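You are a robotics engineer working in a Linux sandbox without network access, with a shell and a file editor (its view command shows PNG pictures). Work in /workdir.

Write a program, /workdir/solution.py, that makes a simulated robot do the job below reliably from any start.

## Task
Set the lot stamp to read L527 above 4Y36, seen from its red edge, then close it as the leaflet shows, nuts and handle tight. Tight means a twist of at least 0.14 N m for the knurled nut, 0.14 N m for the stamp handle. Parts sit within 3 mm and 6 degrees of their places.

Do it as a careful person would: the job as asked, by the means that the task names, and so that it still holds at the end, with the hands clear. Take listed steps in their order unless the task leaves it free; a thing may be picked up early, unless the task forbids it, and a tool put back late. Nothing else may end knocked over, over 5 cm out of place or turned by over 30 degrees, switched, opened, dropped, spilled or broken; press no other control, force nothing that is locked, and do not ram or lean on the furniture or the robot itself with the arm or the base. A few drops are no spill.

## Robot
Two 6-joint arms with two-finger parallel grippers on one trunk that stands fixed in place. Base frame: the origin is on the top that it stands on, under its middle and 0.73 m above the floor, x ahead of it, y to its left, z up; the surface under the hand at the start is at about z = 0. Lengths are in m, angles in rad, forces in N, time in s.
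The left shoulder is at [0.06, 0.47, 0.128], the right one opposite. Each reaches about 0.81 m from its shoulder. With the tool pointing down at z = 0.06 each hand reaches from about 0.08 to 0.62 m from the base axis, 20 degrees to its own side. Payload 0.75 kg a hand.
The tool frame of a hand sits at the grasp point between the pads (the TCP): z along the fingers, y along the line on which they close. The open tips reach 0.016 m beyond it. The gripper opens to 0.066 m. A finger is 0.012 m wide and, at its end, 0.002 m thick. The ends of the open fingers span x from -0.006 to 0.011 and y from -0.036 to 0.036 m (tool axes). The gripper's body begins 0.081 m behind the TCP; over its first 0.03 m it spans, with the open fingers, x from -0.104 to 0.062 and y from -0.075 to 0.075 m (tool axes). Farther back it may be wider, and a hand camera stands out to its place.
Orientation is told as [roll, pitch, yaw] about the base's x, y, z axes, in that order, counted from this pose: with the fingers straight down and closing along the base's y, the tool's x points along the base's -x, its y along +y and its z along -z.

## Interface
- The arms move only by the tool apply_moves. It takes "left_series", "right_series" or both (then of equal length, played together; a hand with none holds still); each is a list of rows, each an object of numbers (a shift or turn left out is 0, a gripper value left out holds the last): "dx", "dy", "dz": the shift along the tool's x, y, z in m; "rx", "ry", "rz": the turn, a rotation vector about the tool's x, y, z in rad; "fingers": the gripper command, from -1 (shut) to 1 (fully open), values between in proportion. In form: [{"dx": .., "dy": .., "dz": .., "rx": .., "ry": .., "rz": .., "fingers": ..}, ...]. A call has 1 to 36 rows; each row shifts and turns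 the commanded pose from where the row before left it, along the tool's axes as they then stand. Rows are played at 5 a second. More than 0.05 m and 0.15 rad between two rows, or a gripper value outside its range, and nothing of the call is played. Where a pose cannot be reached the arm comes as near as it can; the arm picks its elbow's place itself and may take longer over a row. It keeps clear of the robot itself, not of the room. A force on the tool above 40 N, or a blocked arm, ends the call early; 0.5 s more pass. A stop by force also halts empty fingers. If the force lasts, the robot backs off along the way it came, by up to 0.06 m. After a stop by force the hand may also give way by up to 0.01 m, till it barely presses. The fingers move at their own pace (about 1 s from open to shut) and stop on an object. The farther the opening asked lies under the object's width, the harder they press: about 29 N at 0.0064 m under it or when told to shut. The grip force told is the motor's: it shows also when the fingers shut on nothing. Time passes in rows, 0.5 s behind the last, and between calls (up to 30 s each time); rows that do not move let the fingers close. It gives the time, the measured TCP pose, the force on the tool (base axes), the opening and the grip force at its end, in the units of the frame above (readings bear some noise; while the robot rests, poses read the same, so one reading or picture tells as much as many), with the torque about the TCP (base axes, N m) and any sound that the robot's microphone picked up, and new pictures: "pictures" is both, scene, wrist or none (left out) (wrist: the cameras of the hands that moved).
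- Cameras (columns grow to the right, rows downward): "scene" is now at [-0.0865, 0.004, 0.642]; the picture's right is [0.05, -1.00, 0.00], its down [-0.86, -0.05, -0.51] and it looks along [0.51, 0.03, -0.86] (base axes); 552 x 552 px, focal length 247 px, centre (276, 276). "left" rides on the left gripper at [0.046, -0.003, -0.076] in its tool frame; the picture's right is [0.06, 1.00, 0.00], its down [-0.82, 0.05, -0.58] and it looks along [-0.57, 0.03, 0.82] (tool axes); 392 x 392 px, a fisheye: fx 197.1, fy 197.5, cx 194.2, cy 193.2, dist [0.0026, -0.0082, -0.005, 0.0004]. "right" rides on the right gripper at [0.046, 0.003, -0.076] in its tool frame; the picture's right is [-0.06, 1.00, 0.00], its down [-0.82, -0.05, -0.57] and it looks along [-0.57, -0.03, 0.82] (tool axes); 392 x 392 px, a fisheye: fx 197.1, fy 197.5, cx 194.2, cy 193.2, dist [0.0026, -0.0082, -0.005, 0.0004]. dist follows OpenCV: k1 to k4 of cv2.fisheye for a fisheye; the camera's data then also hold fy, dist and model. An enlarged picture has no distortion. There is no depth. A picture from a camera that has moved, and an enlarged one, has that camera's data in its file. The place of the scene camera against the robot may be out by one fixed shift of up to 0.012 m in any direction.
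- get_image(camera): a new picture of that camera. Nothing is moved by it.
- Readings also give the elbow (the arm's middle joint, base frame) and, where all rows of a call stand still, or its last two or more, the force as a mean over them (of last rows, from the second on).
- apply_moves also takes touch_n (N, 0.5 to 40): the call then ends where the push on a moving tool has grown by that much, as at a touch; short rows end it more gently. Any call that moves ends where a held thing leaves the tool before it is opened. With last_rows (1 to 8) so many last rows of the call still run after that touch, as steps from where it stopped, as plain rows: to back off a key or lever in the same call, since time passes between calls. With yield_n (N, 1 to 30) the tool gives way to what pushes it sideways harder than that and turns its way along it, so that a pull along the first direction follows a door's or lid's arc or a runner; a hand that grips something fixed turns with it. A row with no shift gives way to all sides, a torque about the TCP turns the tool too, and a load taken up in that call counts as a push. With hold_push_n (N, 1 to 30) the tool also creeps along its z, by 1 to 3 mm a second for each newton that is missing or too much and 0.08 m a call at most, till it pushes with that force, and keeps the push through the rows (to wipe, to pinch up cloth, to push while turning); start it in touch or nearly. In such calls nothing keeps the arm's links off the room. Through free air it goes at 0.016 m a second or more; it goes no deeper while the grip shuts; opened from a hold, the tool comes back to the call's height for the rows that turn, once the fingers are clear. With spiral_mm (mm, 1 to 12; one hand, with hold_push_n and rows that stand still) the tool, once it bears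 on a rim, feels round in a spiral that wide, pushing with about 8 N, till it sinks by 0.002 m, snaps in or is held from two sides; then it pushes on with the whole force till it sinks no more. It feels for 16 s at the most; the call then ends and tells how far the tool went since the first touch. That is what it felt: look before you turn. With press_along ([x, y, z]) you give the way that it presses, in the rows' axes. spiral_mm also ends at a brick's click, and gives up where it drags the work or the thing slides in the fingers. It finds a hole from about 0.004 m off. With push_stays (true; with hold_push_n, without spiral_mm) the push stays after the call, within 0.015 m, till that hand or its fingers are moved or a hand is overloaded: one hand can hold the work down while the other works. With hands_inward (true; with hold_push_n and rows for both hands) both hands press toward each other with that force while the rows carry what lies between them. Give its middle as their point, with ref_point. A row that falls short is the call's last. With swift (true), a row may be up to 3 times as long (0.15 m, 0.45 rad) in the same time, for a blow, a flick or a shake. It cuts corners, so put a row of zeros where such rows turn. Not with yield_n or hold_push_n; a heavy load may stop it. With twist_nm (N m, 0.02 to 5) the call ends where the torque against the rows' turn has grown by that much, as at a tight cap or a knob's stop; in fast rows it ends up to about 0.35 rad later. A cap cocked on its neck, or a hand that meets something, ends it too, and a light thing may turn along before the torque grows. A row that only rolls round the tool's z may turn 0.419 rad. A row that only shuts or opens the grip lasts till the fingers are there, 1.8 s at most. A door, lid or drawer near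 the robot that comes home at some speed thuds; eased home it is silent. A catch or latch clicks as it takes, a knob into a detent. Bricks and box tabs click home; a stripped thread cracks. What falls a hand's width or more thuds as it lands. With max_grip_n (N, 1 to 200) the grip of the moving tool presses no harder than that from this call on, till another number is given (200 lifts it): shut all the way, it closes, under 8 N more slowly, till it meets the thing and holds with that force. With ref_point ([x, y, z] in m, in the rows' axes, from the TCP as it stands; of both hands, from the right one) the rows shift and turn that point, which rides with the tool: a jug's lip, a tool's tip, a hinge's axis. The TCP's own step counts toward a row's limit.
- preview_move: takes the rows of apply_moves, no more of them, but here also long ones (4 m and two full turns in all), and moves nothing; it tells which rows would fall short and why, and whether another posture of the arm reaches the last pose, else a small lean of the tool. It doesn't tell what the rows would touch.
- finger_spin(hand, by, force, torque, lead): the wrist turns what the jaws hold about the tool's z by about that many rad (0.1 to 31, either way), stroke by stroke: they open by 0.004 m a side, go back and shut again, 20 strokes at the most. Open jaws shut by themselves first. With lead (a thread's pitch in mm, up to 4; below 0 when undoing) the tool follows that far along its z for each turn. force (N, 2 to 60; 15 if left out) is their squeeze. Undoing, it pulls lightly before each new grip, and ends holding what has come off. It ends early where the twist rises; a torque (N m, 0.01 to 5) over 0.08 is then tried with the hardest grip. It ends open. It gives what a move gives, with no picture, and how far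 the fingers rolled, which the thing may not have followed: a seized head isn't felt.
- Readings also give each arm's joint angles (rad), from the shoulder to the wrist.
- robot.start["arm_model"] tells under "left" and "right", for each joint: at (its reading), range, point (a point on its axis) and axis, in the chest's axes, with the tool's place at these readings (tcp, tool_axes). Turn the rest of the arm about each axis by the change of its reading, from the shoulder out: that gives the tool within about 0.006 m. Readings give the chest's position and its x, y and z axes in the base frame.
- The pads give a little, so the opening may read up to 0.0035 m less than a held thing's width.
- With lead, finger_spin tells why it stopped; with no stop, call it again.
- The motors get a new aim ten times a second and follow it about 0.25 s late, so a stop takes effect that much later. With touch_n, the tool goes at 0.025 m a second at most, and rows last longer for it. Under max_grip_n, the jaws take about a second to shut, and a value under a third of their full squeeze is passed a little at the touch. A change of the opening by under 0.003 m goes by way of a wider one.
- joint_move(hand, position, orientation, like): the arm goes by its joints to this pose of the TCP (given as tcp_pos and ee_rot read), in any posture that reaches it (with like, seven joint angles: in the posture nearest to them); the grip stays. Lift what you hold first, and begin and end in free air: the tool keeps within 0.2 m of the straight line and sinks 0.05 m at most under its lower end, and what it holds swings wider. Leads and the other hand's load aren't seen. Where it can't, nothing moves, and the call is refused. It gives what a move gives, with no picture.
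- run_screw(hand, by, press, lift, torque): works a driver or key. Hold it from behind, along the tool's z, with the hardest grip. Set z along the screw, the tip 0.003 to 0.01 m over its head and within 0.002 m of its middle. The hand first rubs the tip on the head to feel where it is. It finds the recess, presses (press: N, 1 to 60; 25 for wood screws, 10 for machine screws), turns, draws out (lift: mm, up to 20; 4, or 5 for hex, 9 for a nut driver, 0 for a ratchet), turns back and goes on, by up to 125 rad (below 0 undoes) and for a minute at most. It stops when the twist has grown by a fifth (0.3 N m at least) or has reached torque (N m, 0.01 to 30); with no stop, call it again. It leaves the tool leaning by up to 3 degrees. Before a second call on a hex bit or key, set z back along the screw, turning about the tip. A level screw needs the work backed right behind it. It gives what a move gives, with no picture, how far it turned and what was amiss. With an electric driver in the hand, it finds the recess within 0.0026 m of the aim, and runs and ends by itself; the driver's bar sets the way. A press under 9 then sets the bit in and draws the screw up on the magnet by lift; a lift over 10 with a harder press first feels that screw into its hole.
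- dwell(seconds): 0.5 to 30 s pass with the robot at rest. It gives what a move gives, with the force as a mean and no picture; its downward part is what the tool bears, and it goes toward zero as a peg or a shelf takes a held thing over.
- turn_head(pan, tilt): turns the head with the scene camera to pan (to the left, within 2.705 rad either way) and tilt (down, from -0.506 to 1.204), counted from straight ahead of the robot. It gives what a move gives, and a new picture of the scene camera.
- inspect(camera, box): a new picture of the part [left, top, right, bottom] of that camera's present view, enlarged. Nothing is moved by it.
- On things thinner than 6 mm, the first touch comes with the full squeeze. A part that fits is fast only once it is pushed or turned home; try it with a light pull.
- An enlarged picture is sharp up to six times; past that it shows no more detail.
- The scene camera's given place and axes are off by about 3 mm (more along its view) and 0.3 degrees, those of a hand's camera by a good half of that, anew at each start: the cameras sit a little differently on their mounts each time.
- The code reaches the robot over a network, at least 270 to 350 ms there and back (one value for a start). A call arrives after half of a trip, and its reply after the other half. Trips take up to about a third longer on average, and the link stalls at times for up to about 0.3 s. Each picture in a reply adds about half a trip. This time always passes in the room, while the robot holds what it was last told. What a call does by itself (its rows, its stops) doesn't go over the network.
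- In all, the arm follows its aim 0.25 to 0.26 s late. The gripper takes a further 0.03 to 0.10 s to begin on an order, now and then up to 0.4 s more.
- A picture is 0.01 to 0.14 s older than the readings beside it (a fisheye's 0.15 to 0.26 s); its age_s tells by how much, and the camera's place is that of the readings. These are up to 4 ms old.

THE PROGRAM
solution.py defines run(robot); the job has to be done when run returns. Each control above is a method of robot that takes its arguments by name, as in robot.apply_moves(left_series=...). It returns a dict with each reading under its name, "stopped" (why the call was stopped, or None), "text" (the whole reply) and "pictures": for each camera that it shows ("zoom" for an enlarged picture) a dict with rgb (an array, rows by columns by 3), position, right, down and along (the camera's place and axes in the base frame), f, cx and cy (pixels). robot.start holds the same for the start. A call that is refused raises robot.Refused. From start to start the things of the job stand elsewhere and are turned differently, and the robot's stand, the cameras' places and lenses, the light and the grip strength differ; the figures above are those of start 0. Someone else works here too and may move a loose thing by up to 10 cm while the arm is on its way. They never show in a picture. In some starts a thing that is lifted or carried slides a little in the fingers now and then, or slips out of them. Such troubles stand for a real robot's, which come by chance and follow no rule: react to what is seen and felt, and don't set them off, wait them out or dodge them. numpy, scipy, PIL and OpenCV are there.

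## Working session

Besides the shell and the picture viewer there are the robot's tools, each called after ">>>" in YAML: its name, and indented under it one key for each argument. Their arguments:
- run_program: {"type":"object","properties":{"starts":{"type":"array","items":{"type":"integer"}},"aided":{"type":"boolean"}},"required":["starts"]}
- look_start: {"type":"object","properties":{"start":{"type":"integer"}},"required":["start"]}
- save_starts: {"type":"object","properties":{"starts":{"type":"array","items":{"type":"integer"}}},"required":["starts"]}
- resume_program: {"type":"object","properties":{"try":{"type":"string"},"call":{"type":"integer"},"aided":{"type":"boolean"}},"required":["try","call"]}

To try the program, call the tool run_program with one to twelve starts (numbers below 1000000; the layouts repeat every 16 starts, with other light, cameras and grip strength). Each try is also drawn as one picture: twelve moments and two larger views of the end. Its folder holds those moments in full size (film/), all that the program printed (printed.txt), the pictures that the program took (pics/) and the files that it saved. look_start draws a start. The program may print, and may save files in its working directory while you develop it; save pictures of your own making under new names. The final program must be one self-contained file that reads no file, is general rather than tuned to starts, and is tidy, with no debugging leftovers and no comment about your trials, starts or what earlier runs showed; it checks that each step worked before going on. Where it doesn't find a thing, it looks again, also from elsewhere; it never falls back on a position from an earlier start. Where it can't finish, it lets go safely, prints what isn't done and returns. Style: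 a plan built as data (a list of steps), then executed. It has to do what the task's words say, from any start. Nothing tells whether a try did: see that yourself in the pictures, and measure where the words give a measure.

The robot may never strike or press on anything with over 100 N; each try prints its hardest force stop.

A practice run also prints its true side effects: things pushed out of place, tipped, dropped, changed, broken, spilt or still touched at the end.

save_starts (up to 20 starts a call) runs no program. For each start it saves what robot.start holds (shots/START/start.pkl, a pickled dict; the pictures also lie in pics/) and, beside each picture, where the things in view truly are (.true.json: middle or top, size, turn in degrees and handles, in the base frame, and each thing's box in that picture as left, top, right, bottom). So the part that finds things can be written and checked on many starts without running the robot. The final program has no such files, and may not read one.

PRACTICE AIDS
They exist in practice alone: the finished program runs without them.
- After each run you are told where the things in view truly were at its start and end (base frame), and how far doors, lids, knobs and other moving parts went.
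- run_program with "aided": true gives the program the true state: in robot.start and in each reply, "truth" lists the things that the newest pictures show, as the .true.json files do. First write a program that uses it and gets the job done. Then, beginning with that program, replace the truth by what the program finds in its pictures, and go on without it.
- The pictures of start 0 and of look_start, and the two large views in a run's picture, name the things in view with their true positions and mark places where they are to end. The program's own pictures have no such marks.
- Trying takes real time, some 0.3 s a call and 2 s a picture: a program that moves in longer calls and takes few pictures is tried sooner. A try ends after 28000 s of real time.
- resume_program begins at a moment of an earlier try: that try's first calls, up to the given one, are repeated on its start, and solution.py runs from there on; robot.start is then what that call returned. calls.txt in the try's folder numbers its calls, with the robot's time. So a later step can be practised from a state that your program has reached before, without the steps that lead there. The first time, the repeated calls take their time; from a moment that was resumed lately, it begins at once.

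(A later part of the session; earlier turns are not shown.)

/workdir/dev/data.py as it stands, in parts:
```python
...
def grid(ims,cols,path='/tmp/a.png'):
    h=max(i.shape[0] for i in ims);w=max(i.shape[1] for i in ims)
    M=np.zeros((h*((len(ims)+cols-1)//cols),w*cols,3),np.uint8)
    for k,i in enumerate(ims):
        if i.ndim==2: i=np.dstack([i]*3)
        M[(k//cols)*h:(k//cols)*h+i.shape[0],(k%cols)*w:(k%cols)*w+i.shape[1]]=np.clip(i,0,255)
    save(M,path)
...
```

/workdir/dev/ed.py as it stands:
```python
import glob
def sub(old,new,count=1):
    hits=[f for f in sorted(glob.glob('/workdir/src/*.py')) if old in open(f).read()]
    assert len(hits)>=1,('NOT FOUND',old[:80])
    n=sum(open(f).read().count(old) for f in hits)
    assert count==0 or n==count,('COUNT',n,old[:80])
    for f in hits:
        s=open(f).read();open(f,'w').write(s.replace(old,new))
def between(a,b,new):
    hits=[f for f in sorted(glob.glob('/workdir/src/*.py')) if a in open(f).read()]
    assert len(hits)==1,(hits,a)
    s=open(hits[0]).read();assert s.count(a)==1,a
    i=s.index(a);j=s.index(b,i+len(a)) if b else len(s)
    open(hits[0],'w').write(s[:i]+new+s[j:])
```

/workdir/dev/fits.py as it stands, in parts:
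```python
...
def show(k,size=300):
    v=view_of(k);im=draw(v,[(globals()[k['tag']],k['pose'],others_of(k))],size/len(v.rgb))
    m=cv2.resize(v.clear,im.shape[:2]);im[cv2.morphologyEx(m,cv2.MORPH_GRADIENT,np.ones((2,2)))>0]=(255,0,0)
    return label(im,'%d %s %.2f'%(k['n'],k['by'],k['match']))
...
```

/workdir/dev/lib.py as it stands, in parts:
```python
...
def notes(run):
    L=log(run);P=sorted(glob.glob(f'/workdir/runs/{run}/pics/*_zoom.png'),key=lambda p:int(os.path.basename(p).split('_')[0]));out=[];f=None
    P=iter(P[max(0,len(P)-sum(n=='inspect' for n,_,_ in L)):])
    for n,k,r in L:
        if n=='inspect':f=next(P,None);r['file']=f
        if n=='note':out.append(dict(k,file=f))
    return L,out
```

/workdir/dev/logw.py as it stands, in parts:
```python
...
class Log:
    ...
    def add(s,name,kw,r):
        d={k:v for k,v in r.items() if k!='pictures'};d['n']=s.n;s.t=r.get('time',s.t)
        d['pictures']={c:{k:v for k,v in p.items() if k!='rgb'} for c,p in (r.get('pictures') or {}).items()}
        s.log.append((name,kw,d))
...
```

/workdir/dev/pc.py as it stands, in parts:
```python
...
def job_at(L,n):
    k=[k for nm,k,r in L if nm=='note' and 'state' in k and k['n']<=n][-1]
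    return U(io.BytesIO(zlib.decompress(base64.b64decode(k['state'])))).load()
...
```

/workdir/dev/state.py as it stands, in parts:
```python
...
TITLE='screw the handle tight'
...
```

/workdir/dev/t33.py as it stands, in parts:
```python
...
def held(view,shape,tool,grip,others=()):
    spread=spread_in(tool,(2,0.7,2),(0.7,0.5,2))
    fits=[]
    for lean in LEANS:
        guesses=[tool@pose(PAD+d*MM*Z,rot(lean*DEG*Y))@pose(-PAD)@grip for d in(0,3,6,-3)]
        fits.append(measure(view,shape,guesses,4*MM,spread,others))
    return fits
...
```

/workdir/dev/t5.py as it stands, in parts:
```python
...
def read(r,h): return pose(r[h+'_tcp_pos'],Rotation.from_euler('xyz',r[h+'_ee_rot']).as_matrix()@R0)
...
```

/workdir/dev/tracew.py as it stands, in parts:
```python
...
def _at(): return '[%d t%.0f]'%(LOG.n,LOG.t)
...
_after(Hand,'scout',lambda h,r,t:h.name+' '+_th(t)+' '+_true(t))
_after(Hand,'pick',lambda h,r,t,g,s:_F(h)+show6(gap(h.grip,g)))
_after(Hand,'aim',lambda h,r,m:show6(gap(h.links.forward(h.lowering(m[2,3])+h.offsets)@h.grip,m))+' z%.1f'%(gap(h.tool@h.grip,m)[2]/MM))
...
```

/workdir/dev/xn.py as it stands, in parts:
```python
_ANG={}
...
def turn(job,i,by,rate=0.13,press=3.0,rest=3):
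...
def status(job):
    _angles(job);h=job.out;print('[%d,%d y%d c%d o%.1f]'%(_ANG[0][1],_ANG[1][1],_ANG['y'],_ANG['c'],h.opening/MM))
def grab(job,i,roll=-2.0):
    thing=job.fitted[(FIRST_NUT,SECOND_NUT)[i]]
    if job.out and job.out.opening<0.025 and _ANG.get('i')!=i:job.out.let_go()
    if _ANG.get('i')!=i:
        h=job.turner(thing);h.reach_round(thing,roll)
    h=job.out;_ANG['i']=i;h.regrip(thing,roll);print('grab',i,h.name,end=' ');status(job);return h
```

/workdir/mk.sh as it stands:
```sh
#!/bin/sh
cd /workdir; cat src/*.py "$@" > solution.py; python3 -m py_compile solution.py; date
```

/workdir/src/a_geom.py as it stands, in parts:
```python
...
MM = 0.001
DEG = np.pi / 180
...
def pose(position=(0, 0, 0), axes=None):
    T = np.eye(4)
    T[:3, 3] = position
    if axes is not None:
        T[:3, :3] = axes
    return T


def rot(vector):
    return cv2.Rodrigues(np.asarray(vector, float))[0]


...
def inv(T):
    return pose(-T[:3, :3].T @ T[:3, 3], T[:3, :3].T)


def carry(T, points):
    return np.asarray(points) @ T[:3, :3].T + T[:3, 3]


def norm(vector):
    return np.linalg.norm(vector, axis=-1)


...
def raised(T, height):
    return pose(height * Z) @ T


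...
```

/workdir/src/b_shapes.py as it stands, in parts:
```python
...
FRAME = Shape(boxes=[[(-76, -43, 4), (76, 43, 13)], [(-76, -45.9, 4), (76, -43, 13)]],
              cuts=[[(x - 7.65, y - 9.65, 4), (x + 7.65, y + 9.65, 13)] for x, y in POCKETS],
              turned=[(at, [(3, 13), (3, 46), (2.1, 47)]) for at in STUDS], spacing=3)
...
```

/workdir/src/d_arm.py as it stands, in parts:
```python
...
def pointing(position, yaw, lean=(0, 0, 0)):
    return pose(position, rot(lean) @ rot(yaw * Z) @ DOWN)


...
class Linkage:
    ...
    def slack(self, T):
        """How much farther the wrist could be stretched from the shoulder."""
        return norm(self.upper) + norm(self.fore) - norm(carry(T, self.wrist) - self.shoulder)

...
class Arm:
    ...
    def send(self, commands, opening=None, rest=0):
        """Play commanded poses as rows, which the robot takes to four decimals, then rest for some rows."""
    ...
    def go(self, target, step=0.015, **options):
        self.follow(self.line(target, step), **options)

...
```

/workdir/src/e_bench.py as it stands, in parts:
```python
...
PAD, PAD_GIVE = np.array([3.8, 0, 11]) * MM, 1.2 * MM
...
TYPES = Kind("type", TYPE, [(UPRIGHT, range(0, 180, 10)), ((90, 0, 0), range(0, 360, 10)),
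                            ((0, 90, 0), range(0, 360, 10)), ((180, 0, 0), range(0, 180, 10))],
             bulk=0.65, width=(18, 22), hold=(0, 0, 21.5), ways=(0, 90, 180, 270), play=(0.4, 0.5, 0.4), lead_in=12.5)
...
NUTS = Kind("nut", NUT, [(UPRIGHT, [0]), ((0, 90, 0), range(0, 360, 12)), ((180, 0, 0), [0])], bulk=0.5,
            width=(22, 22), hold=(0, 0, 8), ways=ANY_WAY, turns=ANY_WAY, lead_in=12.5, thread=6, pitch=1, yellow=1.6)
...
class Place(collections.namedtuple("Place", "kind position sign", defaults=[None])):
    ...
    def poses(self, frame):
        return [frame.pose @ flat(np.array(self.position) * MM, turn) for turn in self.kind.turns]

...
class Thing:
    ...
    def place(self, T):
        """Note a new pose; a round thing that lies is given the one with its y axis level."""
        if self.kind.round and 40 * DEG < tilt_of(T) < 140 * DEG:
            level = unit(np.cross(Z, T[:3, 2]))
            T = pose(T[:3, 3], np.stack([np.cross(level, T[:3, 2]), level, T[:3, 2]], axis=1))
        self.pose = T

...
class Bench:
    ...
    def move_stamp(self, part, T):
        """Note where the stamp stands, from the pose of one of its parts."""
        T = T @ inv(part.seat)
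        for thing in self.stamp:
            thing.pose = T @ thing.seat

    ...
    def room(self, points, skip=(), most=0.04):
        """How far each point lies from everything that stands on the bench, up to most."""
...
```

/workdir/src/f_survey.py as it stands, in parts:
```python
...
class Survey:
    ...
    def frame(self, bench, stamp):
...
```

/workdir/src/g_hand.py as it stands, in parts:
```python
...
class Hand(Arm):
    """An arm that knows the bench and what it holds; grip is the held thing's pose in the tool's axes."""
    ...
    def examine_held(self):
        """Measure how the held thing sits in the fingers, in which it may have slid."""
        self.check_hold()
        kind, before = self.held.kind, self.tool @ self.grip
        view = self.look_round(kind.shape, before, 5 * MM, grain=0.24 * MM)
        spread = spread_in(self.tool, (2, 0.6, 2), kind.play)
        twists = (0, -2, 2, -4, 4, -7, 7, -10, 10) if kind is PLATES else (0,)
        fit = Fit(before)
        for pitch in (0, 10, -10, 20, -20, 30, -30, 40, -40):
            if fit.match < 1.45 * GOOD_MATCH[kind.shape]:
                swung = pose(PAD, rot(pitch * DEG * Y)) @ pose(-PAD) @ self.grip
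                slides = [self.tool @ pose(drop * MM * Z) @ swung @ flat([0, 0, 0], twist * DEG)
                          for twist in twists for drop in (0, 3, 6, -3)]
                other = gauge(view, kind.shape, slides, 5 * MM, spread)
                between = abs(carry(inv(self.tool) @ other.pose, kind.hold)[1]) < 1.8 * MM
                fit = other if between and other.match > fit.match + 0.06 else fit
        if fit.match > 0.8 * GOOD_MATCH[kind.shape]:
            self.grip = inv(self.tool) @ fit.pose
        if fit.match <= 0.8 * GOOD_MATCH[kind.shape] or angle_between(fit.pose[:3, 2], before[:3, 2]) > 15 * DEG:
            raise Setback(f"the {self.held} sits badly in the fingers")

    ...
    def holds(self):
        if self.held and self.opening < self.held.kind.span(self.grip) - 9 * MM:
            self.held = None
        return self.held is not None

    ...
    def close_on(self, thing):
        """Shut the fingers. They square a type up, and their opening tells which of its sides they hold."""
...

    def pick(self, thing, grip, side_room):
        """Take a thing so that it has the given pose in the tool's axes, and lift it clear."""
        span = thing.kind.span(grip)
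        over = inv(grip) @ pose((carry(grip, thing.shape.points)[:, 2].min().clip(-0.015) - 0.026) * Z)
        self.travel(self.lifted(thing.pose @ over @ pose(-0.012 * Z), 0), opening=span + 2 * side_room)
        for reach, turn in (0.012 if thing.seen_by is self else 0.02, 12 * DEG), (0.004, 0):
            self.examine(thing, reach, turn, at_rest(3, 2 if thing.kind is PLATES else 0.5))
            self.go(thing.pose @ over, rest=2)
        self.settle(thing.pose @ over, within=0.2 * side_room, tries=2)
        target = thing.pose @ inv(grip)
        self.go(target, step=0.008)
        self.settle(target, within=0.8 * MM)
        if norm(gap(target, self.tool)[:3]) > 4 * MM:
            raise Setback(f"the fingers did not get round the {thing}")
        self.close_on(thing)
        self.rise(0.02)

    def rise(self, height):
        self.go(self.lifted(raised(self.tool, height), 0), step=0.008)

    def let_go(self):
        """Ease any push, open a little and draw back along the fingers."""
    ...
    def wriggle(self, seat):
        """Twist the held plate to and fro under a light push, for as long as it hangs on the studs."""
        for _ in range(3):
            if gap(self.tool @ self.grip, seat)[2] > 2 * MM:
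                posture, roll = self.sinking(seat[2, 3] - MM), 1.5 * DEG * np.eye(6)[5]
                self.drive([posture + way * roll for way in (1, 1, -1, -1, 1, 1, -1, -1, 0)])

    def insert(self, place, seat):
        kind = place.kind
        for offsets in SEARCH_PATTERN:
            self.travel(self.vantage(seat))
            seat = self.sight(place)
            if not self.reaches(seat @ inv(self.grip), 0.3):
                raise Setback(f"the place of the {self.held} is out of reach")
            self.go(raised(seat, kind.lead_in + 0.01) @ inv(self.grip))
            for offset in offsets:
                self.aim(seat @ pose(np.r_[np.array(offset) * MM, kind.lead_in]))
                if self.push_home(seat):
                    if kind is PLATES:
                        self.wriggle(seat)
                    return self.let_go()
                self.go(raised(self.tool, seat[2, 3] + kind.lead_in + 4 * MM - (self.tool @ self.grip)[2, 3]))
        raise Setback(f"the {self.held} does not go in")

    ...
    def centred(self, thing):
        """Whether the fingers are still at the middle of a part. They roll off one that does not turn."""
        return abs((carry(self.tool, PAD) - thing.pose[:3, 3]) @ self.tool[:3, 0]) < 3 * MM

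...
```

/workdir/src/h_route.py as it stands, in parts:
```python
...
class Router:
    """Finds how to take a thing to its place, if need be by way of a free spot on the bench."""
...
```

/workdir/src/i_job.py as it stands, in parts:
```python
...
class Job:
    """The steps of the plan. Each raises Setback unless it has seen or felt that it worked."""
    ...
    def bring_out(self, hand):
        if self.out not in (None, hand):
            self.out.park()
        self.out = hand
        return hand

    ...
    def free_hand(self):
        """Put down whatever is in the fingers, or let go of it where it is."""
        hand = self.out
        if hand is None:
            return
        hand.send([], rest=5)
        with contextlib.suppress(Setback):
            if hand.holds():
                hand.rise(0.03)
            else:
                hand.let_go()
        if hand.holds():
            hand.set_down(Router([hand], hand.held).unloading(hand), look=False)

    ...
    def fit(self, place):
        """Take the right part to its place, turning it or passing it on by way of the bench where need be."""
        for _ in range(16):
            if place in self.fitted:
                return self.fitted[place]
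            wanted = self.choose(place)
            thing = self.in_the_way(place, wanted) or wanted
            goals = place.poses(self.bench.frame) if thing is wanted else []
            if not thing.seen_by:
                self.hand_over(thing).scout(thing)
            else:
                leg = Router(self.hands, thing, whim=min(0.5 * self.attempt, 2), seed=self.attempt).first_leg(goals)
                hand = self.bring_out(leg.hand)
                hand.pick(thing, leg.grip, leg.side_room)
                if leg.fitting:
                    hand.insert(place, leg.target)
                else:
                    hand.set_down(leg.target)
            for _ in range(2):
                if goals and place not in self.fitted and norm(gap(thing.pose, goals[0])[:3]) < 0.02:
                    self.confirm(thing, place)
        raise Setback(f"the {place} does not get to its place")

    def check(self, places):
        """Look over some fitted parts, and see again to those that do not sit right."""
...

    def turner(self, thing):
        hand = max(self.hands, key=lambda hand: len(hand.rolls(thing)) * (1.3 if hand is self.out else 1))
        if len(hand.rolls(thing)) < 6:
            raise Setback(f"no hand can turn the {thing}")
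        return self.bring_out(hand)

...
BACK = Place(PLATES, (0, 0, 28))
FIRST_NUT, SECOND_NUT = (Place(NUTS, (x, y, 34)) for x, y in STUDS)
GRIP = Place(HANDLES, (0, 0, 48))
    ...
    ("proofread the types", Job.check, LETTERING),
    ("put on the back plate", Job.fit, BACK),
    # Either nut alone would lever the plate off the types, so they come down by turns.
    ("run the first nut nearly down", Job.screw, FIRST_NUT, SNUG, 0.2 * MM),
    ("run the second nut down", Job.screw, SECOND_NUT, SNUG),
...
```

```bash
cd /workdir; grep -vE "track|examine" runs/$(ls runs | tail -1)/out.txt | cut -c1-260
```

```text
== [1102 t2263] screw the handle tight cpu 1
grab 1 right [2261,2173 y0 c0 o20.4]
undo -3>173:-37 -3>172:-22 -3>171:-27 -3>171:-26 -3>170:-23 -4>170:-15 -3>170:-10 [2261,2170 y0 c0 o20.6]
fast +44>178:41 +44>179:41 +45>203:10 +45>214:11 [2263,2214 y0 c0 o20.4]
undo -4>213:-3 -4>213:-7 -4>212:-12 -4>209:-12 -3>209:-20 -3>208:-32 -2>208:-41 -3>205:-7 [2263,2205 y-1 c1 o19.6]
grab 1 right [2263,2205 y-1 c1 o19.4]
fast +45>205:15 +45>205:16 +45>206:26 [2264,2206 y-3 c2 o18.8]
grab 0 left [2264,2206 y-3 c2 o20.6]
undo -3>263:-25 -3>263:-21 -4>263:-9 -4>263:-19 -3>263:-14 -4>263:-5 -4>263:-3 -4>263:-2 [2263,2206 y-3 c2 o19.6]
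fast +45>263:32 +45>263:31 +45>263:30 [2263,2206 y-3 c2 o19.6]
undo -3>263:-31 -2>262:-41 -3>261:-37 -2>260:-40 -2>260:-35 -3>259:-32 -3>259:-30 -3>258:-29 [2258,2205 y-3 c3 o20.6]
The stamp is set and closed.
```

```bash
cd /workdir; cat > dev/x1.py <<'E'
A0=[2261,2173]
def creep(job,i,way,goal,n):
    h=grab(job,i,0.0);peak=0
    for _ in range(n):
        m=way*turn(job,i,way*(0.025 if abs(h.twist)>0.3 else 0.07));peak=max(peak,m)
        if way*(_ANG[i][1]-goal)>=0:break
        if peak>0.2 and m<0.03 or not h.centred(job.fitted[(FIRST_NUT,SECOND_NUT)[i]]):
            grab(job,i,h.roll);peak=0
    status(job)
def exp(job):
    creep(job,0,-1,2190,60)
    creep(job,1,-1,2150,10)
    job.out.let_go()
PLAN=[(TITLE,exp)]
E
./mk.sh dev/logw.py dev/tracew.py dev/state.py dev/xn.py dev/x1.py
```

```text
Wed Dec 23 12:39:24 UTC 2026
```

>>> resume_program:
  try: "022_start130"
  call: 1102
  aided: true

```text
start 130: the program ran to its end; ended at 2408 s after 80 calls; force stops 0; side effects: none; picture: runs/026_start130/film.png
truly, at the start (base frame, m): stamp frame middle [0.369, -0.019, 0.024], turned -92.0 degrees; two type middle [0.365, 0.518, 0.014], turned 99.0 degrees; three type middle [0.178, 0.244, 0.014], turned 2.0 degrees; four type middle [0.449, 0.048, 0.014], turned -114.0 degrees; five type middle [0.569, 0.325, 0.014], turned 89.0 degrees; six type middle [0.197, 0.182, 0.014], turned -82.0 degrees; seven type middle [0.099, 0.299, 0.014], turned -49.0 degrees; letter l type middle [0.419, 0.099, 0.014], turned 19.0 degrees; letter y type middle [0.675, 0.315, 0.014], turned -151.0 degrees; stamp back plate middle [0.287, -0.266, 0.024], turned -79.0 degrees; knurled nut middle [0.248, -0.131, 0.007], turned 116.0 degrees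; knurled nut middle [0.429, -0.25, 0.015], turned 69.0 degrees; stamp handle middle [0.266, -0.507, 0.029], turned -129.0 degrees; nine type middle [0.383, 0.235, 0.022], turned -90.0 degrees; eight type middle [0.383, 0.295, 0.022], turned -90.0 degrees; lot stamp parts board middle [0.383, -0.305, 0.004], turned -90.0 degrees
truly, at the end (base frame, m): stamp frame middle [0.372, -0.019, 0.024], turned -93.0 degrees; stamp back plate middle [0.374, -0.018, 0.045], turned 87.0 degrees; knurled nut middle [0.37, -0.081, 0.042], turned 127.0 degrees; knurled nut middle [0.376, 0.043, 0.041], turned 27.0 degrees; stamp handle middle [0.266, -0.507, 0.029], turned -129.0 degrees; blue jersey middle [0.142, -0.79, 0.022], its own corners (two of the hem, then the upper outer ends) [[0.192, -0.767, 0.003], [0.138, -0.796, 0.002], [0.109, -0.728, 0.001], [0.185, -0.905, 0.002]], the middle of its top edge [0.096, -0.825, 0.002], 22% lying open; letter m type middle [0.298, 0.355, 0.022], turned -90.0 degrees; lot stamp parts board middle [0.383, 0.325, 0.007], turned -90.0 degrees; eight type middle [0.383, 0.295, 0.022], turned -90.0 degrees; lot stamp parts board middle [0.383, -0.305, 0.004], turned -90.0 degrees
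```

```bash
cd /workdir; sed -E 's/ +\[[0-9]+ t[0-9]+\] (track|examine).*//' runs/$(ls runs | tail -1)/out.txt | grep . | cut -c1-700
```

```text
== [1102 t2263] screw the handle tight cpu 1
grab 0 left [2261,2173 y0 c0 o20.6]
-3>261:-26 -3>260:-25 -3>260:-22 -4>260:-17 -3>259:-16 -3>259:-7 -4>259:-3
grab 0 left [2259,2173 y0 c0 o20.4]
-4>259:0 -4>259:-6 -3>259:-19 -3>258:-32 -1>257:-25 -2>256:-40 -1>255:-22 -3>253:-35 -1>252:-20 -3>249:-35 -1>249:-24 -3>246:-34 -0>245:-20 -3>242:-26 -3>240:-30 -1>239:-22 -3>236:-27 -3>233:-30 -3>230:-32 -1>230:-19 -3>227:-24 -3>224:-23 -3>221:-22 -3>218:-17 -3>214:-20 -3>211:-15 -3>207:-16 -4>203:-10 -4>200:-14 -3>196:-12 -3>193:-15 -4>189:-14 [2189,2173 y0 c0 o19.6]
grab 1 right [2189,2173 y0 c0 o20.6]
-3>169:-8 -4>166:-8 -4>162:-7 -4>158:-4 -4>155:-9 -3>151:-7 -3>148:-10 [2189,2148 y0 c0 o20.6]
The stamp is set and closed.
```

```bash
cd /workdir; cat dev/o.sh; dev/o.sh 023_start147 755 790 | cut -c1-170; echo; dev/o.sh 023_start150 462 482 | cut -c1-170; echo;  dev/o.sh 023_start151 178 197 | cut -c1-170; echo; grep -B4 -A3 "push_home.*False" runs/023_start146/out.txt | cut -c1-170
```

```text
#!/bin/bash
# o.sh RUN from to [exclude]
awk -v a=$2 -v b=$3 'match($0,/\[[0-9]+ t/){n=substr($0,RSTART+1,RLENGTH-3)+0} n>=a&&n<=b' /workdir/runs/$1/out.txt | grep -v -E "${4:-recognise|track|pick (PLATE|NUT|HANDLE|TYPE)}" | sed 's/look_over \(.\{130\}\).*/look_over \1/; s/true knurled n//; s/true stamp han//; s/^ *//; s/; the commanded pose.*//; s/ t[0-9]*\]/]/' | cut -c1-150
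[763] wind False roll 1.03 left -0.37 z 33.9 o20.1 F[ 5.7 -6.3 -3.8] M-0.01  M 4 7 4 3 2 2 2 3 0 -2 2 2 4 4 6 12 9 14 13 14 18 13 22 16 15 16 15 11 -1
[777] wind True roll 1.32 left -0.42 z 34.2 o19.8 F[-11.2  10.6   1.3] M0.28  M 17 23 26 28 28
== [780] ease the second nut and tighten the first cpu 76
[783] examine_stamp PLATE m0.84 n203 [1.54 1.18 -0.96 | 0.03 -0.02 -2.24]
Could not ease the second nut and tighten the first: the fingers did not close on the nut.

[463] examine_stamp FRAME m0.68 n325 [-0.00 -0.32 -3.52 | -0.11 0.00 -0.15]
[464] sits TYPE m0.94 n67 [0.45 0.31 -0.42 | -0.27 0.22 -0.05]
[464] sits True type 3 
== [464] set the 6 cpu 63
[469] scout left type 6 [ 82. 250.  14.] y31 t1 
[469] first_leg type 6 [ 82. 250.  14.] y31 t1 left c3.9 side 8 lean 1,0 [0.25 0.  ]
[478] pick o17.0 F[-1.4 -1.2 -6.8] M0.01[-0.06 0.00 0.71 | -0.00 0.00 0.00]
[481] examine_held TYPE m0.43 n67 [-0.08 -0.45 -0.86 | 0.06 -0.16 -0.00]
[481] examine_held TYPE m0.34 n70 [-0.59 -1.04 -6.68 | -0.11 0.16 -0.05]
[481] examine_held TYPE m0.34 n72 [-3.05 -4.13 -7.51 | 0.23 -0.15 -0.08]
[481] examine_held TYPE m0.32 n61 [0.33 0.39 2.56 | 0.13 -0.09 0.01]
[481] examine_held TYPE m0.48 n55 [-6.85 -5.18 -12.31 | -0.03 0.12 -0.11]
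[481] examine_held TYPE m0.27 n62 [0.72 -0.41 2.20 | -0.29 0.44 0.00]
[481] examine_held TYPE m0.84 n28 [-7.72 -4.97 -12.10 | -0.07 0.00 -0.05]
Could not set the 6: the type 6 sits badly in the fingers.

[178] sits TYPE m0.93 n68 [0.08 -0.53 -0.00 | -0.43 -0.44 -0.44]
[178] sits True type 2 
== [178] set the 7 cpu 37
[181] scout left type 7 [485. 308.  16.] y123 t0 
[181] first_leg type 7 [485. 308.  16.] y123 t0 left c3.5 side 8 lean 0,0 [0.34 0.02]
[193] pick o16.9 F[ 0.7  0.9 -5.6] M0.02[0.10 -0.00 1.58 | 0.00 0.15 0.00]
[196] examine_held TYPE m0.54 n69 [0.56 0.07 0.43 | -0.28 0.18 0.12]
[196] examine_held TYPE m0.44 n64 [0.40 -2.38 -4.37 | -0.55 -0.23 -0.01]
[196] examine_held TYPE m0.44 n50 [-1.22 -4.83 -0.08 | -0.22 0.04 0.08]
[196] examine_held TYPE m0.34 n63 [0.71 -0.91 1.40 | -0.18 -0.06 -0.05]
[196] examine_held TYPE m0.64 n58 [1.19 -6.90 -9.66 | -0.45 0.02 0.05]
Could not set the 7: the type 7 sits badly in the fingers.

    [132 t284] examine_stamp FRAME m0.75 n385 [-0.05 0.17 1.48 | 0.13 0.02 0.12]
    [133 t284] examine_held TYPE m0.71 n65 [-0.06 0.73 1.39 | 0.08 0.12 0.20]
    [135 t287] sight FRAME m0.57 n91 [-0.03 -0.11 -0.06 | -0.00 0.01 -0.12]
   [144 t298] aim [0.16 -0.04 0.00 | 0.28 0.09 -0.04] z4.6
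   [145 t300] push_home type False [0.60 -0.16 11.44 | 0.36 0.04 0.01] o20.8 F[ 2.  -2.1  9.9] M-0.01
   [148 t304] aim [-0.26 -0.15 0.00 | 0.28 0.08 -0.05] z3.7
   [151 t310] push_home type True [0.39 0.39 1.40 | 0.75 0.39 0.05] o20.8 F[-10.2  13.3   4.7] M0.06
    [155 t315] examine_stamp FRAME m0.66 n461 [-0.14 -0.54 0.76 | 0.04 0.00 0.26]
```

```bash
cd /workdir; ls runs/023_start150/pics | grep -E "^0?48[0-2]"; python3 - <<'E'
import cv2,glob,numpy as np
def g(run,n):
    f=[f for f in glob.glob('/workdir/runs/%s/pics/*.png'%run) if int(f.split('/')[-1].split('_')[0])==n];return cv2.resize(cv2.imread(f[0]),(392,392))
print(len(glob.glob('/workdir/runs/023_start150/pics/*.png')))
E
cat dev/fits.py; grep -E "^ *\[(78[0-9]) " runs/023_start147/out.txt | cut -c1-150
```

```text
232
from lib import *
import sys
def view_of(k):
    v=View(pic(k['file']),k['cam'],k['blur']);v.clear=np.unpackbits(np.frombuffer(__import__('zlib').decompress(k['clear']),np.uint8) if isinstance(k['clear'],bytes) else k['clear'])[:v.clear.size].reshape(v.clear.shape);return v
def others_of(k): return [(globals()[n],T) for n,T in k['others']]
def show(k,size=300):
    v=view_of(k);im=draw(v,[(globals()[k['tag']],k['pose'],others_of(k))],size/len(v.rgb))
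    m=cv2.resize(v.clear,im.shape[:2]);im[cv2.morphologyEx(m,cv2.MORPH_GRADIENT,np.ones((2,2)))>0]=(255,0,0)
    return label(im,'%d %s %.2f'%(k['n'],k['by'],k['match']))
if __name__=='__main__':
    ims=[]
    for a in sys.argv[1:]:
        if 'start' in a:L,N=notes(a)
        else: ims+=[k for k in N if k['n']==int(a) and 'cam' in k][-1:]
    s=380 if len(ims)<=8 else 300
    grid([show(k,s) for k in ims],min(len(ims),4 if s==380 else 5))
    [783 t1627] examine_stamp PLATE m0.84 n203 [1.54 1.18 -0.96 | 0.03 -0.02 -2.24]
    [784 t1627] track NUT m0.58 n76 [-0.77 -0.93 -0.45 | 0.01 0.01 0.02]
    [786 t1632] track NUT m0.67 n82 [-0.18 0.10 -0.09 | -0.01 0.01 0.01]
```

```bash
cd /workdir/dev; python3 - <<'E'
from fits import *
ks=[]
for run,n in (('023_start150',481),('023_start151',196)):
    L,N=notes(run);c=[k for k in N if k['n']==n and 'cam' in k];ks+=[c[0],c[-1]]
L,N=notes('023_start147');ks+=[k for k in N if k['n'] in(784,786) and 'cam' in k]
grid([show(k,360) for k in ks],3)
for nm,k,r in L:
    if 783<=r.get('n',0)<=793: print(r['n'],nm,r.get('left_gripper_width'),r.get('left_tcp_pos'),r.get('left_force'),r.get('right_gripper_width'),[x.get('fingers') for x in list(k.values())[0]][:1] if nm=='apply_moves' else '')
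E
```

```text
783 inspect None None None None 
784 inspect None None None None 
785 apply_moves 0.0361 [0.4594, 0.0381, 0.0506] [5.0, -4.7, 8.5] 0.0323 [None]
786 inspect None None None None 
787 apply_moves 0.0357 [0.4619, 0.0357, 0.0598] [0.8, -0.5, -2.6] 0.0323 [None]
788 apply_moves 0.0357 [0.4601, 0.0371, 0.0532] [11.4, -13.5, -0.8] 0.0323 [None]
789 apply_moves 0.0 [0.4613, 0.0358, 0.0673] [-4.8, 5.3, -0.9] 0.0323 [-1.0]
790 apply_moves 0.0 [0.4609, 0.0363, 0.0644] [5.5, -5.7, 1.1] 0.0323 [None]
791 apply_moves 0.0 [0.4608, 0.0363, 0.0644] [6.2, -4.9, -0.8] 0.0323 [None]
792 apply_moves 0.0118 [0.461, 0.0355, 0.0639] [10.1, -9.9, 5.3] 0.0323 [-0.6363636363636364]
793 apply_moves 0.0122 [0.4488, 0.0485, 0.0986] [13.9, -15.6, 1.9] 0.0323 [None]
```

View /tmp/a.png

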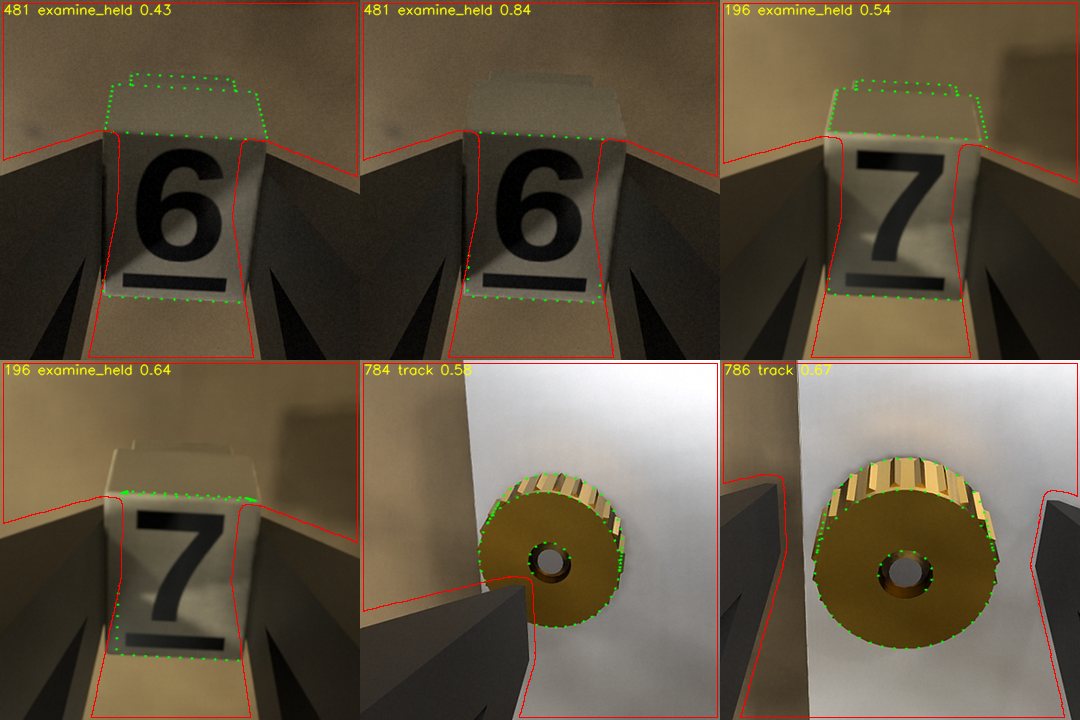

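```bash
cd /workdir/dev; cat kin.py | head -80; cat pc.py | head -30
```

```text
import sys,time
import lib,sv
from sv import *
SRC={**{int(r.split('start')[1])%16:r for r in RUNS},**{s:f'005_start{s}' for s in (1,3,5,13)}}
try: SRC.update(json.load(open('/workdir/dev/more.json')))
except Exception: pass
class Kin:
    class Refused(Exception):pass
    def __init__(s):
        s.start=log('015_start32')[0][2];s.r=dict(s.start,stopped=None,text="");s.t=0;s.n=0;s.p=0
        s.A={n:Arm(s,n) for n in('left','right')}
    def put(s,n):
        A=s.A[n];T=A.links.forward(A.q);s.r=dict(s.r);s.r[n+'_tcp_pos']=T[:3,3];s.r[n+'_ee_rot']=Rotation.from_matrix(T[:3,:3]@DOWN).as_euler('xyz');s.r[n+'_gripper_width']=A.opening;return s.r
    def joint_move(s,hand,position,orientation,like):
        s.n+=1;s.t+=1.1
        A=s.A[hand];A.command=pose(position,Rotation.from_euler('xyz',orientation).as_matrix()@DOWN);return s.put(hand)
    def apply_moves(s,left_series=None,right_series=None,twist_nm=None):
        n='left' if left_series else 'right';A=s.A[n];s.n+=1;s.t+=.9;s.r['stopped']=None;f=sys._getframe(1);thing=None
        while f:
            if f.f_code.co_name in('pick','regrip','stroke'):thing=f.f_locals['thing'];span=f.f_locals.get('span',thing.kind.width[0]);break
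            f=f.f_back
        q0=A.q
        for row in left_series or right_series:
            v=np.array([row.get(a,0) for a in ("dx", "dy", "dz", "rx", "ry", "rz")]);s.t+=.2
            if v.any():
                A.command=A.command@nudged(np.eye(4),v);q=A.links.inverse(A.command);r=0
                if norm(gap(A.links.forward(q),A.command))>1e-3 or (q<A.links.limits[:,0]).any() or (q>A.links.limits[:,1]).any():print('      LIMIT',q)
                A.q=np.clip(A.q,q-A.lead(A.q,np.ones(6)),q-A.lead(A.q,-np.ones(6)))
            if 'fingers' in row:A.opening=(row['fingers']+1)*.033 if row['fingers']>-1 else span-.0014
            if twist_nm and thing.thread_left-abs(A.q[5]-q0[5])*thing.kind.pitch<0:s.r['stopped']='torque grew';A.command=A.links.forward(A.q);break
        s.r[n+'_wrist_torque']=[0,0,.33 if thing and f.f_code.co_name=='stroke' and thing.thread_left<-.00005 else 0]
        return s.put(n)
def test(k,verbose):
    r=SRC.get(k) or SRC[str(k)]
    if r.startswith('005'):old(r)
    R=Kin();G=vars(lib);real={n:G[n] for n in('measure','refine','recognise','read_sign')};out=[]
    G['overhead']=lambda robot:top(r)
    class V:
        def __init__(s,h):s.camera=h.tool@h.mount;R.p+=1
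        def project(s,p):return p
        eye=np.ones(3)
    Hand.look=lambda h,p,g=0:V(h);Hand.find_fingers=lambda h:True
    J=Job(R)
    def rec(view,kind,p,*a):
        t=min(J.bench.things,key=lambda t:norm(t.middle-p));sg=t.sign
        if kind is TYPES and sg is None and tilt_of(t.pose)<.3:sg=[c for c in 'L5274Y36' if c not in [x.sign for x in J.bench.things]][-1]
        return Thing(kind,t.pose,.9,sg,.9*bool(sg))
    fl=Router.first_leg
    def first_leg(s,goals):
        t=time.time();g=fl(s,goals);ln=lambda T:round(180-tilt_of(T@inv(g.grip))/DEG)
        out.append('%s:%s%s%s%s%s'%(s.thing.sign or s.kind.name[:3],g.hand.name[0].upper(),'' if g.fitting else '>(%.2f %.2f)'%tuple(g.target[:2,3]),'/%d,%d'%(ln(s.thing.pose),ln(g.target)) if ln(s.thing.pose)+ln(g.target)>8 else '',' s%d'%(g.side_room/MM) if g.side_room<.007 else '',' %.0fs'%(time.time()-t) if time.time()-t>2 else ''));return g
    Router.first_leg=first_leg
    def cal(h,sightings,prior,spread):h.ns=len(sightings);return prior,0
    Hand.calibrate=cal
    t0=time.time()
    try:
        for i,(title,action,*a) in enumerate(PLAN):
            action(J,*a)
            if verbose:print(title,round(R.t),R.n,R.p,round(time.time()-t0))
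            if i==1:
                if os.environ.get('FLIP'):
                    for t in J.bench.things:
                        if t.kind is NUTS or t.sign=='3':t.pose=t.pose@pose((t.shape.high[2]+t.kind.skin[:,2].min())*Z,rot(np.pi*X))
                G['measure']=lambda v,s,g,*a,**k:Fit(g[0],None,.8,300);G['refine']=lambda v,s,T,*a,**k:Fit(T,None,.8,300);G['recognise']=rec
                G['read_sign']=lambda v,T:(.9,min(J.bench.things,key=lambda t:norm(t.pose[:3,3]-T[:3,3])).sign,T)
            if action is Job.screw and 'tighten' not in title:out.append('%s%.1f'%(J.out.name[0],np.ptp(J.out.rolls(J.fitted[a[0]]))))
        for h in J.hands:h.park();h.park(PARKING[1]);h.park()
    except Setback as e:out.append('FAIL %s: %s'%(title,e))
    print(k,'views',[getattr(h,'ns',0) for h in J.hands],'t%d calls %d pics %d cpu %d'%(R.t,R.n,R.p,time.time()-t0),' | '.join(out),flush=True)
    G.update(real);Router.first_leg=fl
    return J
if __name__=='__main__':
    for a in sys.argv[1:]:test(int(a),len(sys.argv)==2)
from lib import *
import sys,base64,zlib,io
G=globals()
class U(pickle.Unpickler):
    def persistent_load(s,i): return LETTERING[i[1]] if isinstance(i,tuple) else G.get(i)
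def job_at(L,n):
    k=[k for nm,k,r in L if nm=='note' and 'state' in k and k['n']<=n][-1]
    return U(io.BytesIO(zlib.decompress(base64.b64decode(k['state'])))).load()
def things_of(r):
    tr=r.get('truth') or [];tr=tr['things'] if isinstance(tr,dict) else tr
    return [t for t in tr if 'centre' in t]
if __name__=='__main__':
    run,a,b,name=sys.argv[1],int(sys.argv[2]),int(sys.argv[3]),sys.argv[4]
    L=log(run);J=job_at(L,a)
    for nm,k,r in L:
        if nm=='note' and a<=k['n']<=b and 'cam' in k and len(sys.argv)>5:print('   ',k['n'],k['by'],k['tag'],'%.2f'%k['match'],k['pose'][:3,3]/MM)
        if nm not in('apply_moves','joint_move') or not a<=r['n']<=b:continue
        h=J.hands['right_series' in k or k.get('hand')=='right'];h.take(r);p=carry(h.tool,PAD)
        t=min([t for t in things_of(r) if name in t['name']],key=lambda t:norm(p-t['centre']),default=None)
        print(r['n'],len(k.get(h.name+'_series',[])),'pad',(p/MM).round(1),'roll %.2f o%.1f M%.2f'%(h.roll,h.opening/MM,h.twist),np.array(r[h.name+'_force']).round(),'' if t is None else '%s y%.0f t%.0f'%((np.array(t['centre'])/MM).round(1),t['yaw'],t['tilt']),(r['stopped'] or '')[28:50])
```

```bash
cd /workdir/dev; python3 - <<'E'
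from pc import *
seen=set()
for d in sorted(glob.glob('../runs/02[0123]_*'),reverse=True):
    run=os.path.basename(d);k=int(run.split('start')[1])%16
    if k in seen:continue
    L=log(run);n=[x['n'] for nm,x,r in L if nm=='note' and x.get('title','').startswith('run the first')]
    if not n:continue
    try:J=job_at(L,n[0])
    except Exception as e:continue
    seen.add(k)
    print(k,[[round(h.links.slack(pointing(carry(p.poses(J.bench.frame)[0],p.kind.hold),0)@pose(-PAD*Z))/MM) for h in J.hands] for p in (FIRST_NUT,SECOND_NUT,GRIP)],end='; ')
E
```

```text
11 [[195, -30], [270, -46], [217, -46]]; 10 [[176, 49], [93, 74], [122, 52]]; 9 [[222, -75], [169, 36], [182, -30]]; 8 [[135, 89], [19, 179], [64, 121]]; 7 [[115, 112], [63, 98], [79, 94]]; 6 [[26, 42], [-79, 139], [-36, 79]]; 5 [[85, 151], [9, 183], [37, 155]]; 4 [[156, 71], [73, 99], [102, 75]]; 3 [[124, -112], [7, -56], [53, -92]]; 2 [[61, -11], [-38, 91], [1, 29]]; 1 [[23, 202], [100, 92], [51, 133]]; 0 [[55, 108], [-59, 138], [-13, 112]]; 15 [[-7, 185], [1, 232], [-11, 196]]; 12 [[110, 26], [99, 112], [95, 59]]; 14 [[84, 36], [131, 77], [97, 47]]; 13 [[76, 139], [195, 26], [121, 70]]; 
```

```bash
cd /workdir/dev; python3 - <<'E'
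from ed import *
sub('''                fit = other if between and other.match > fit.match + 0.06 else fit
''','''                better = other.match > fit.match + 0.06 and other.match * other.count > fit.match * fit.count
                fit = other if between and better else fit
''')
sub('''    def pick(self, thing, grip, side_room):
        """Take a thing so that it has the given pose in the tool's axes, and lift it clear."""
''','''    def grasp(self, thing, grip, side_room):
        """Take hold of a thing so that it has the given pose in the tool's axes."""
''')
sub('''        self.close_on(thing)
        self.rise(0.02)
''','''        self.close_on(thing)
''')
sub('''                hand.pick(thing, leg.grip, leg.side_room)
''','''                hand.grasp(thing, leg.grip, leg.side_room)
                hand.rise(0.02)
''')
sub('''    def turner(self, thing):
''','''    def handy_shift(self, places):
        """The least slide of the stamp over the free bench that spares the arms from stretching to some places."""
        bench = self.bench
        tools = [pointing(carry(place.poses(bench.frame)[0], place.kind.hold) + PAD * Z, 0) for place in places]
        rim = carry(bench.frame.pose, FRAME.points[FRAME.points[:, 2] < 5 * MM])
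        wanted = min(0.025, bench.room(rim, bench.stamp).min() - MM)

        def cost(shift):
            slack = min(max(hand.links.slack(pose(shift) @ T) for hand in self.hands) for T in tools)
            return norm(shift) + 0.015 * shift.any() + np.interp(slack, [-0.2, 0.012, 0.03], [2, 0.04, 0])

        shifts = [length * MM * rot(way * DEG * Z) @ X for length in range(0, 121, 5) for way in range(0, 360, 15)]
        return next(shift for shift in sorted(shifts, key=cost)
                    if all(bench.room(rim + share * shift, bench.stamp).min() > wanted for share in (0.5, 1)))

    def draw_near(self, places):
        plate, shift = self.fit(BACK), self.handy_shift(places)
        leg = Router(self.hands, plate).leg(plate.pose, [pose(shift) @ plate.pose])
        if shift.any() and leg.hand and self.attempt < 3:
            hand = self.bring_out(leg.hand)
            hand.grasp(plate, leg.grip, leg.side_room)
            hand.go(pose(shift - 2 * MM * Z) @ hand.tool, step=0.004)
            hand.let_go()
            self.bench.move_stamp(plate, plate.pose)
            self.check([BACK])
        elif self.attempt:
            self.check([BACK])

    def turner(self, thing):
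''')
sub('''    ("put on the back plate", Job.fit, BACK),
''','''    ("put on the back plate", Job.fit, BACK),
    ("draw the stamp within easy reach", Job.draw_near, [FIRST_NUT, SECOND_NUT, GRIP]),
''')
E
sed -i "s/_after(Hand,'pick'/_after(Hand,'grasp'/" tracew.py; sed -i "s/in('pick','regrip'/in('grasp','regrip'/" kin.py; sed -i 's/|pick (PLATE/|grasp (PLATE/' o.sh
python3 - <<'E'
import re
s=open('/workdir/dev/kin.py').read()
s=s.replace("            action(J,*a)\n","            if action is Job.draw_near:out.append('shift %s'%(J.handy_shift(*a)[:2]/MM).round())\n            action(J,*a)\n")
open('/workdir/dev/kin.py','w').write(s)
E
cd ..; ./mk.sh; cd dev; timeout 500 python3 kin.py 3 2 | sed 's/L:.*bac/bac/'
```

```text
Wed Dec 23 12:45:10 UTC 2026
3 views [8, 8] t1774 calls 729 pics 175 cpu 45 bac:L | shift [-12.  22.] | nut:L | l5.2 | nut:R>(0.26 0.00) | nut:L | l5.2 | han:R>(0.25 0.00) | han:L | l5.2
2 views [8, 8] t1882 calls 763 pics 176 cpu 31 bac:R | shift [0. 0.] | nut:R>(0.26 0.00) | nut:L | l5.2 | nut:R | r5.2 | han:R | r5.2
```

```bash
cd /workdir/dev; python3 - <<'E'
from ed import *
between('''    def draw_near(self, places):
''','''    def turner''','''    def draw_near(self, places):
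        """Slide the stamp by its back plate if some places on it are hard to reach."""
        plate, shift = self.fit(BACK), self.handy_shift(places)
        leg = Router(self.hands, plate).leg(plate.pose, [pose(shift) @ plate.pose])
        if shift.any() and leg.hand and self.attempt < 3:
            hand = self.bring_out(leg.hand)
            hand.grasp(plate, leg.grip, leg.side_room)
            hand.slide(pose(shift) @ plate.pose)
            self.bench.move_stamp(plate, plate.pose)
            self.check([BACK])

''')
sub('''    def insert(self, place, seat):
''','''    def slide(self, seat):
        """Take the stamp along by the held plate, and leave the plate seated."""
        self.go(raised(seat, -2 * MM) @ inv(self.grip), step=0.004)
        self.wriggle(seat)
        self.let_go()

    def insert(self, place, seat):
''')
sub('''            if hand.holds():
                hand.rise(0.03)''','''            if hand.holds() and hand.held.seat is None:
                hand.rise(0.03)''')
E
cat > drop.py <<'E'


_rng=np.random.default_rng(None)
_travel=Hand.travel
_drops=collections.Counter()
def _dropping(h,target,opening=None):
    if h.held and h.holds() and _drops[h.held.kind.name]<1 and _rng.random()<(0.04 if h.held.kind is TYPES else 0.5 if h.held.kind is NUTS else 0.8):
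        _drops[h.held.kind.name]+=1
        follow=h.follow
        def partial(poses,**k):
            del h.follow
            i=max(2,int(len(poses)*_rng.uniform(0.4,1)));h.follow(poses[:i])
            print('   ',_at(),'DROP',h.held);h.send([],opening=0.05,rest=2);h.send([],opening=0,rest=2)
            h.follow(poses[i-1:],**k)
        h.follow=partial
    try:_travel(h,target,opening)
    finally:h.__dict__.pop('follow',None)
Hand.travel=_dropping
E
cd ..; ./mk.sh dev/logw.py dev/tracew.py dev/drop.py
```

```text
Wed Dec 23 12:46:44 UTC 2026
```

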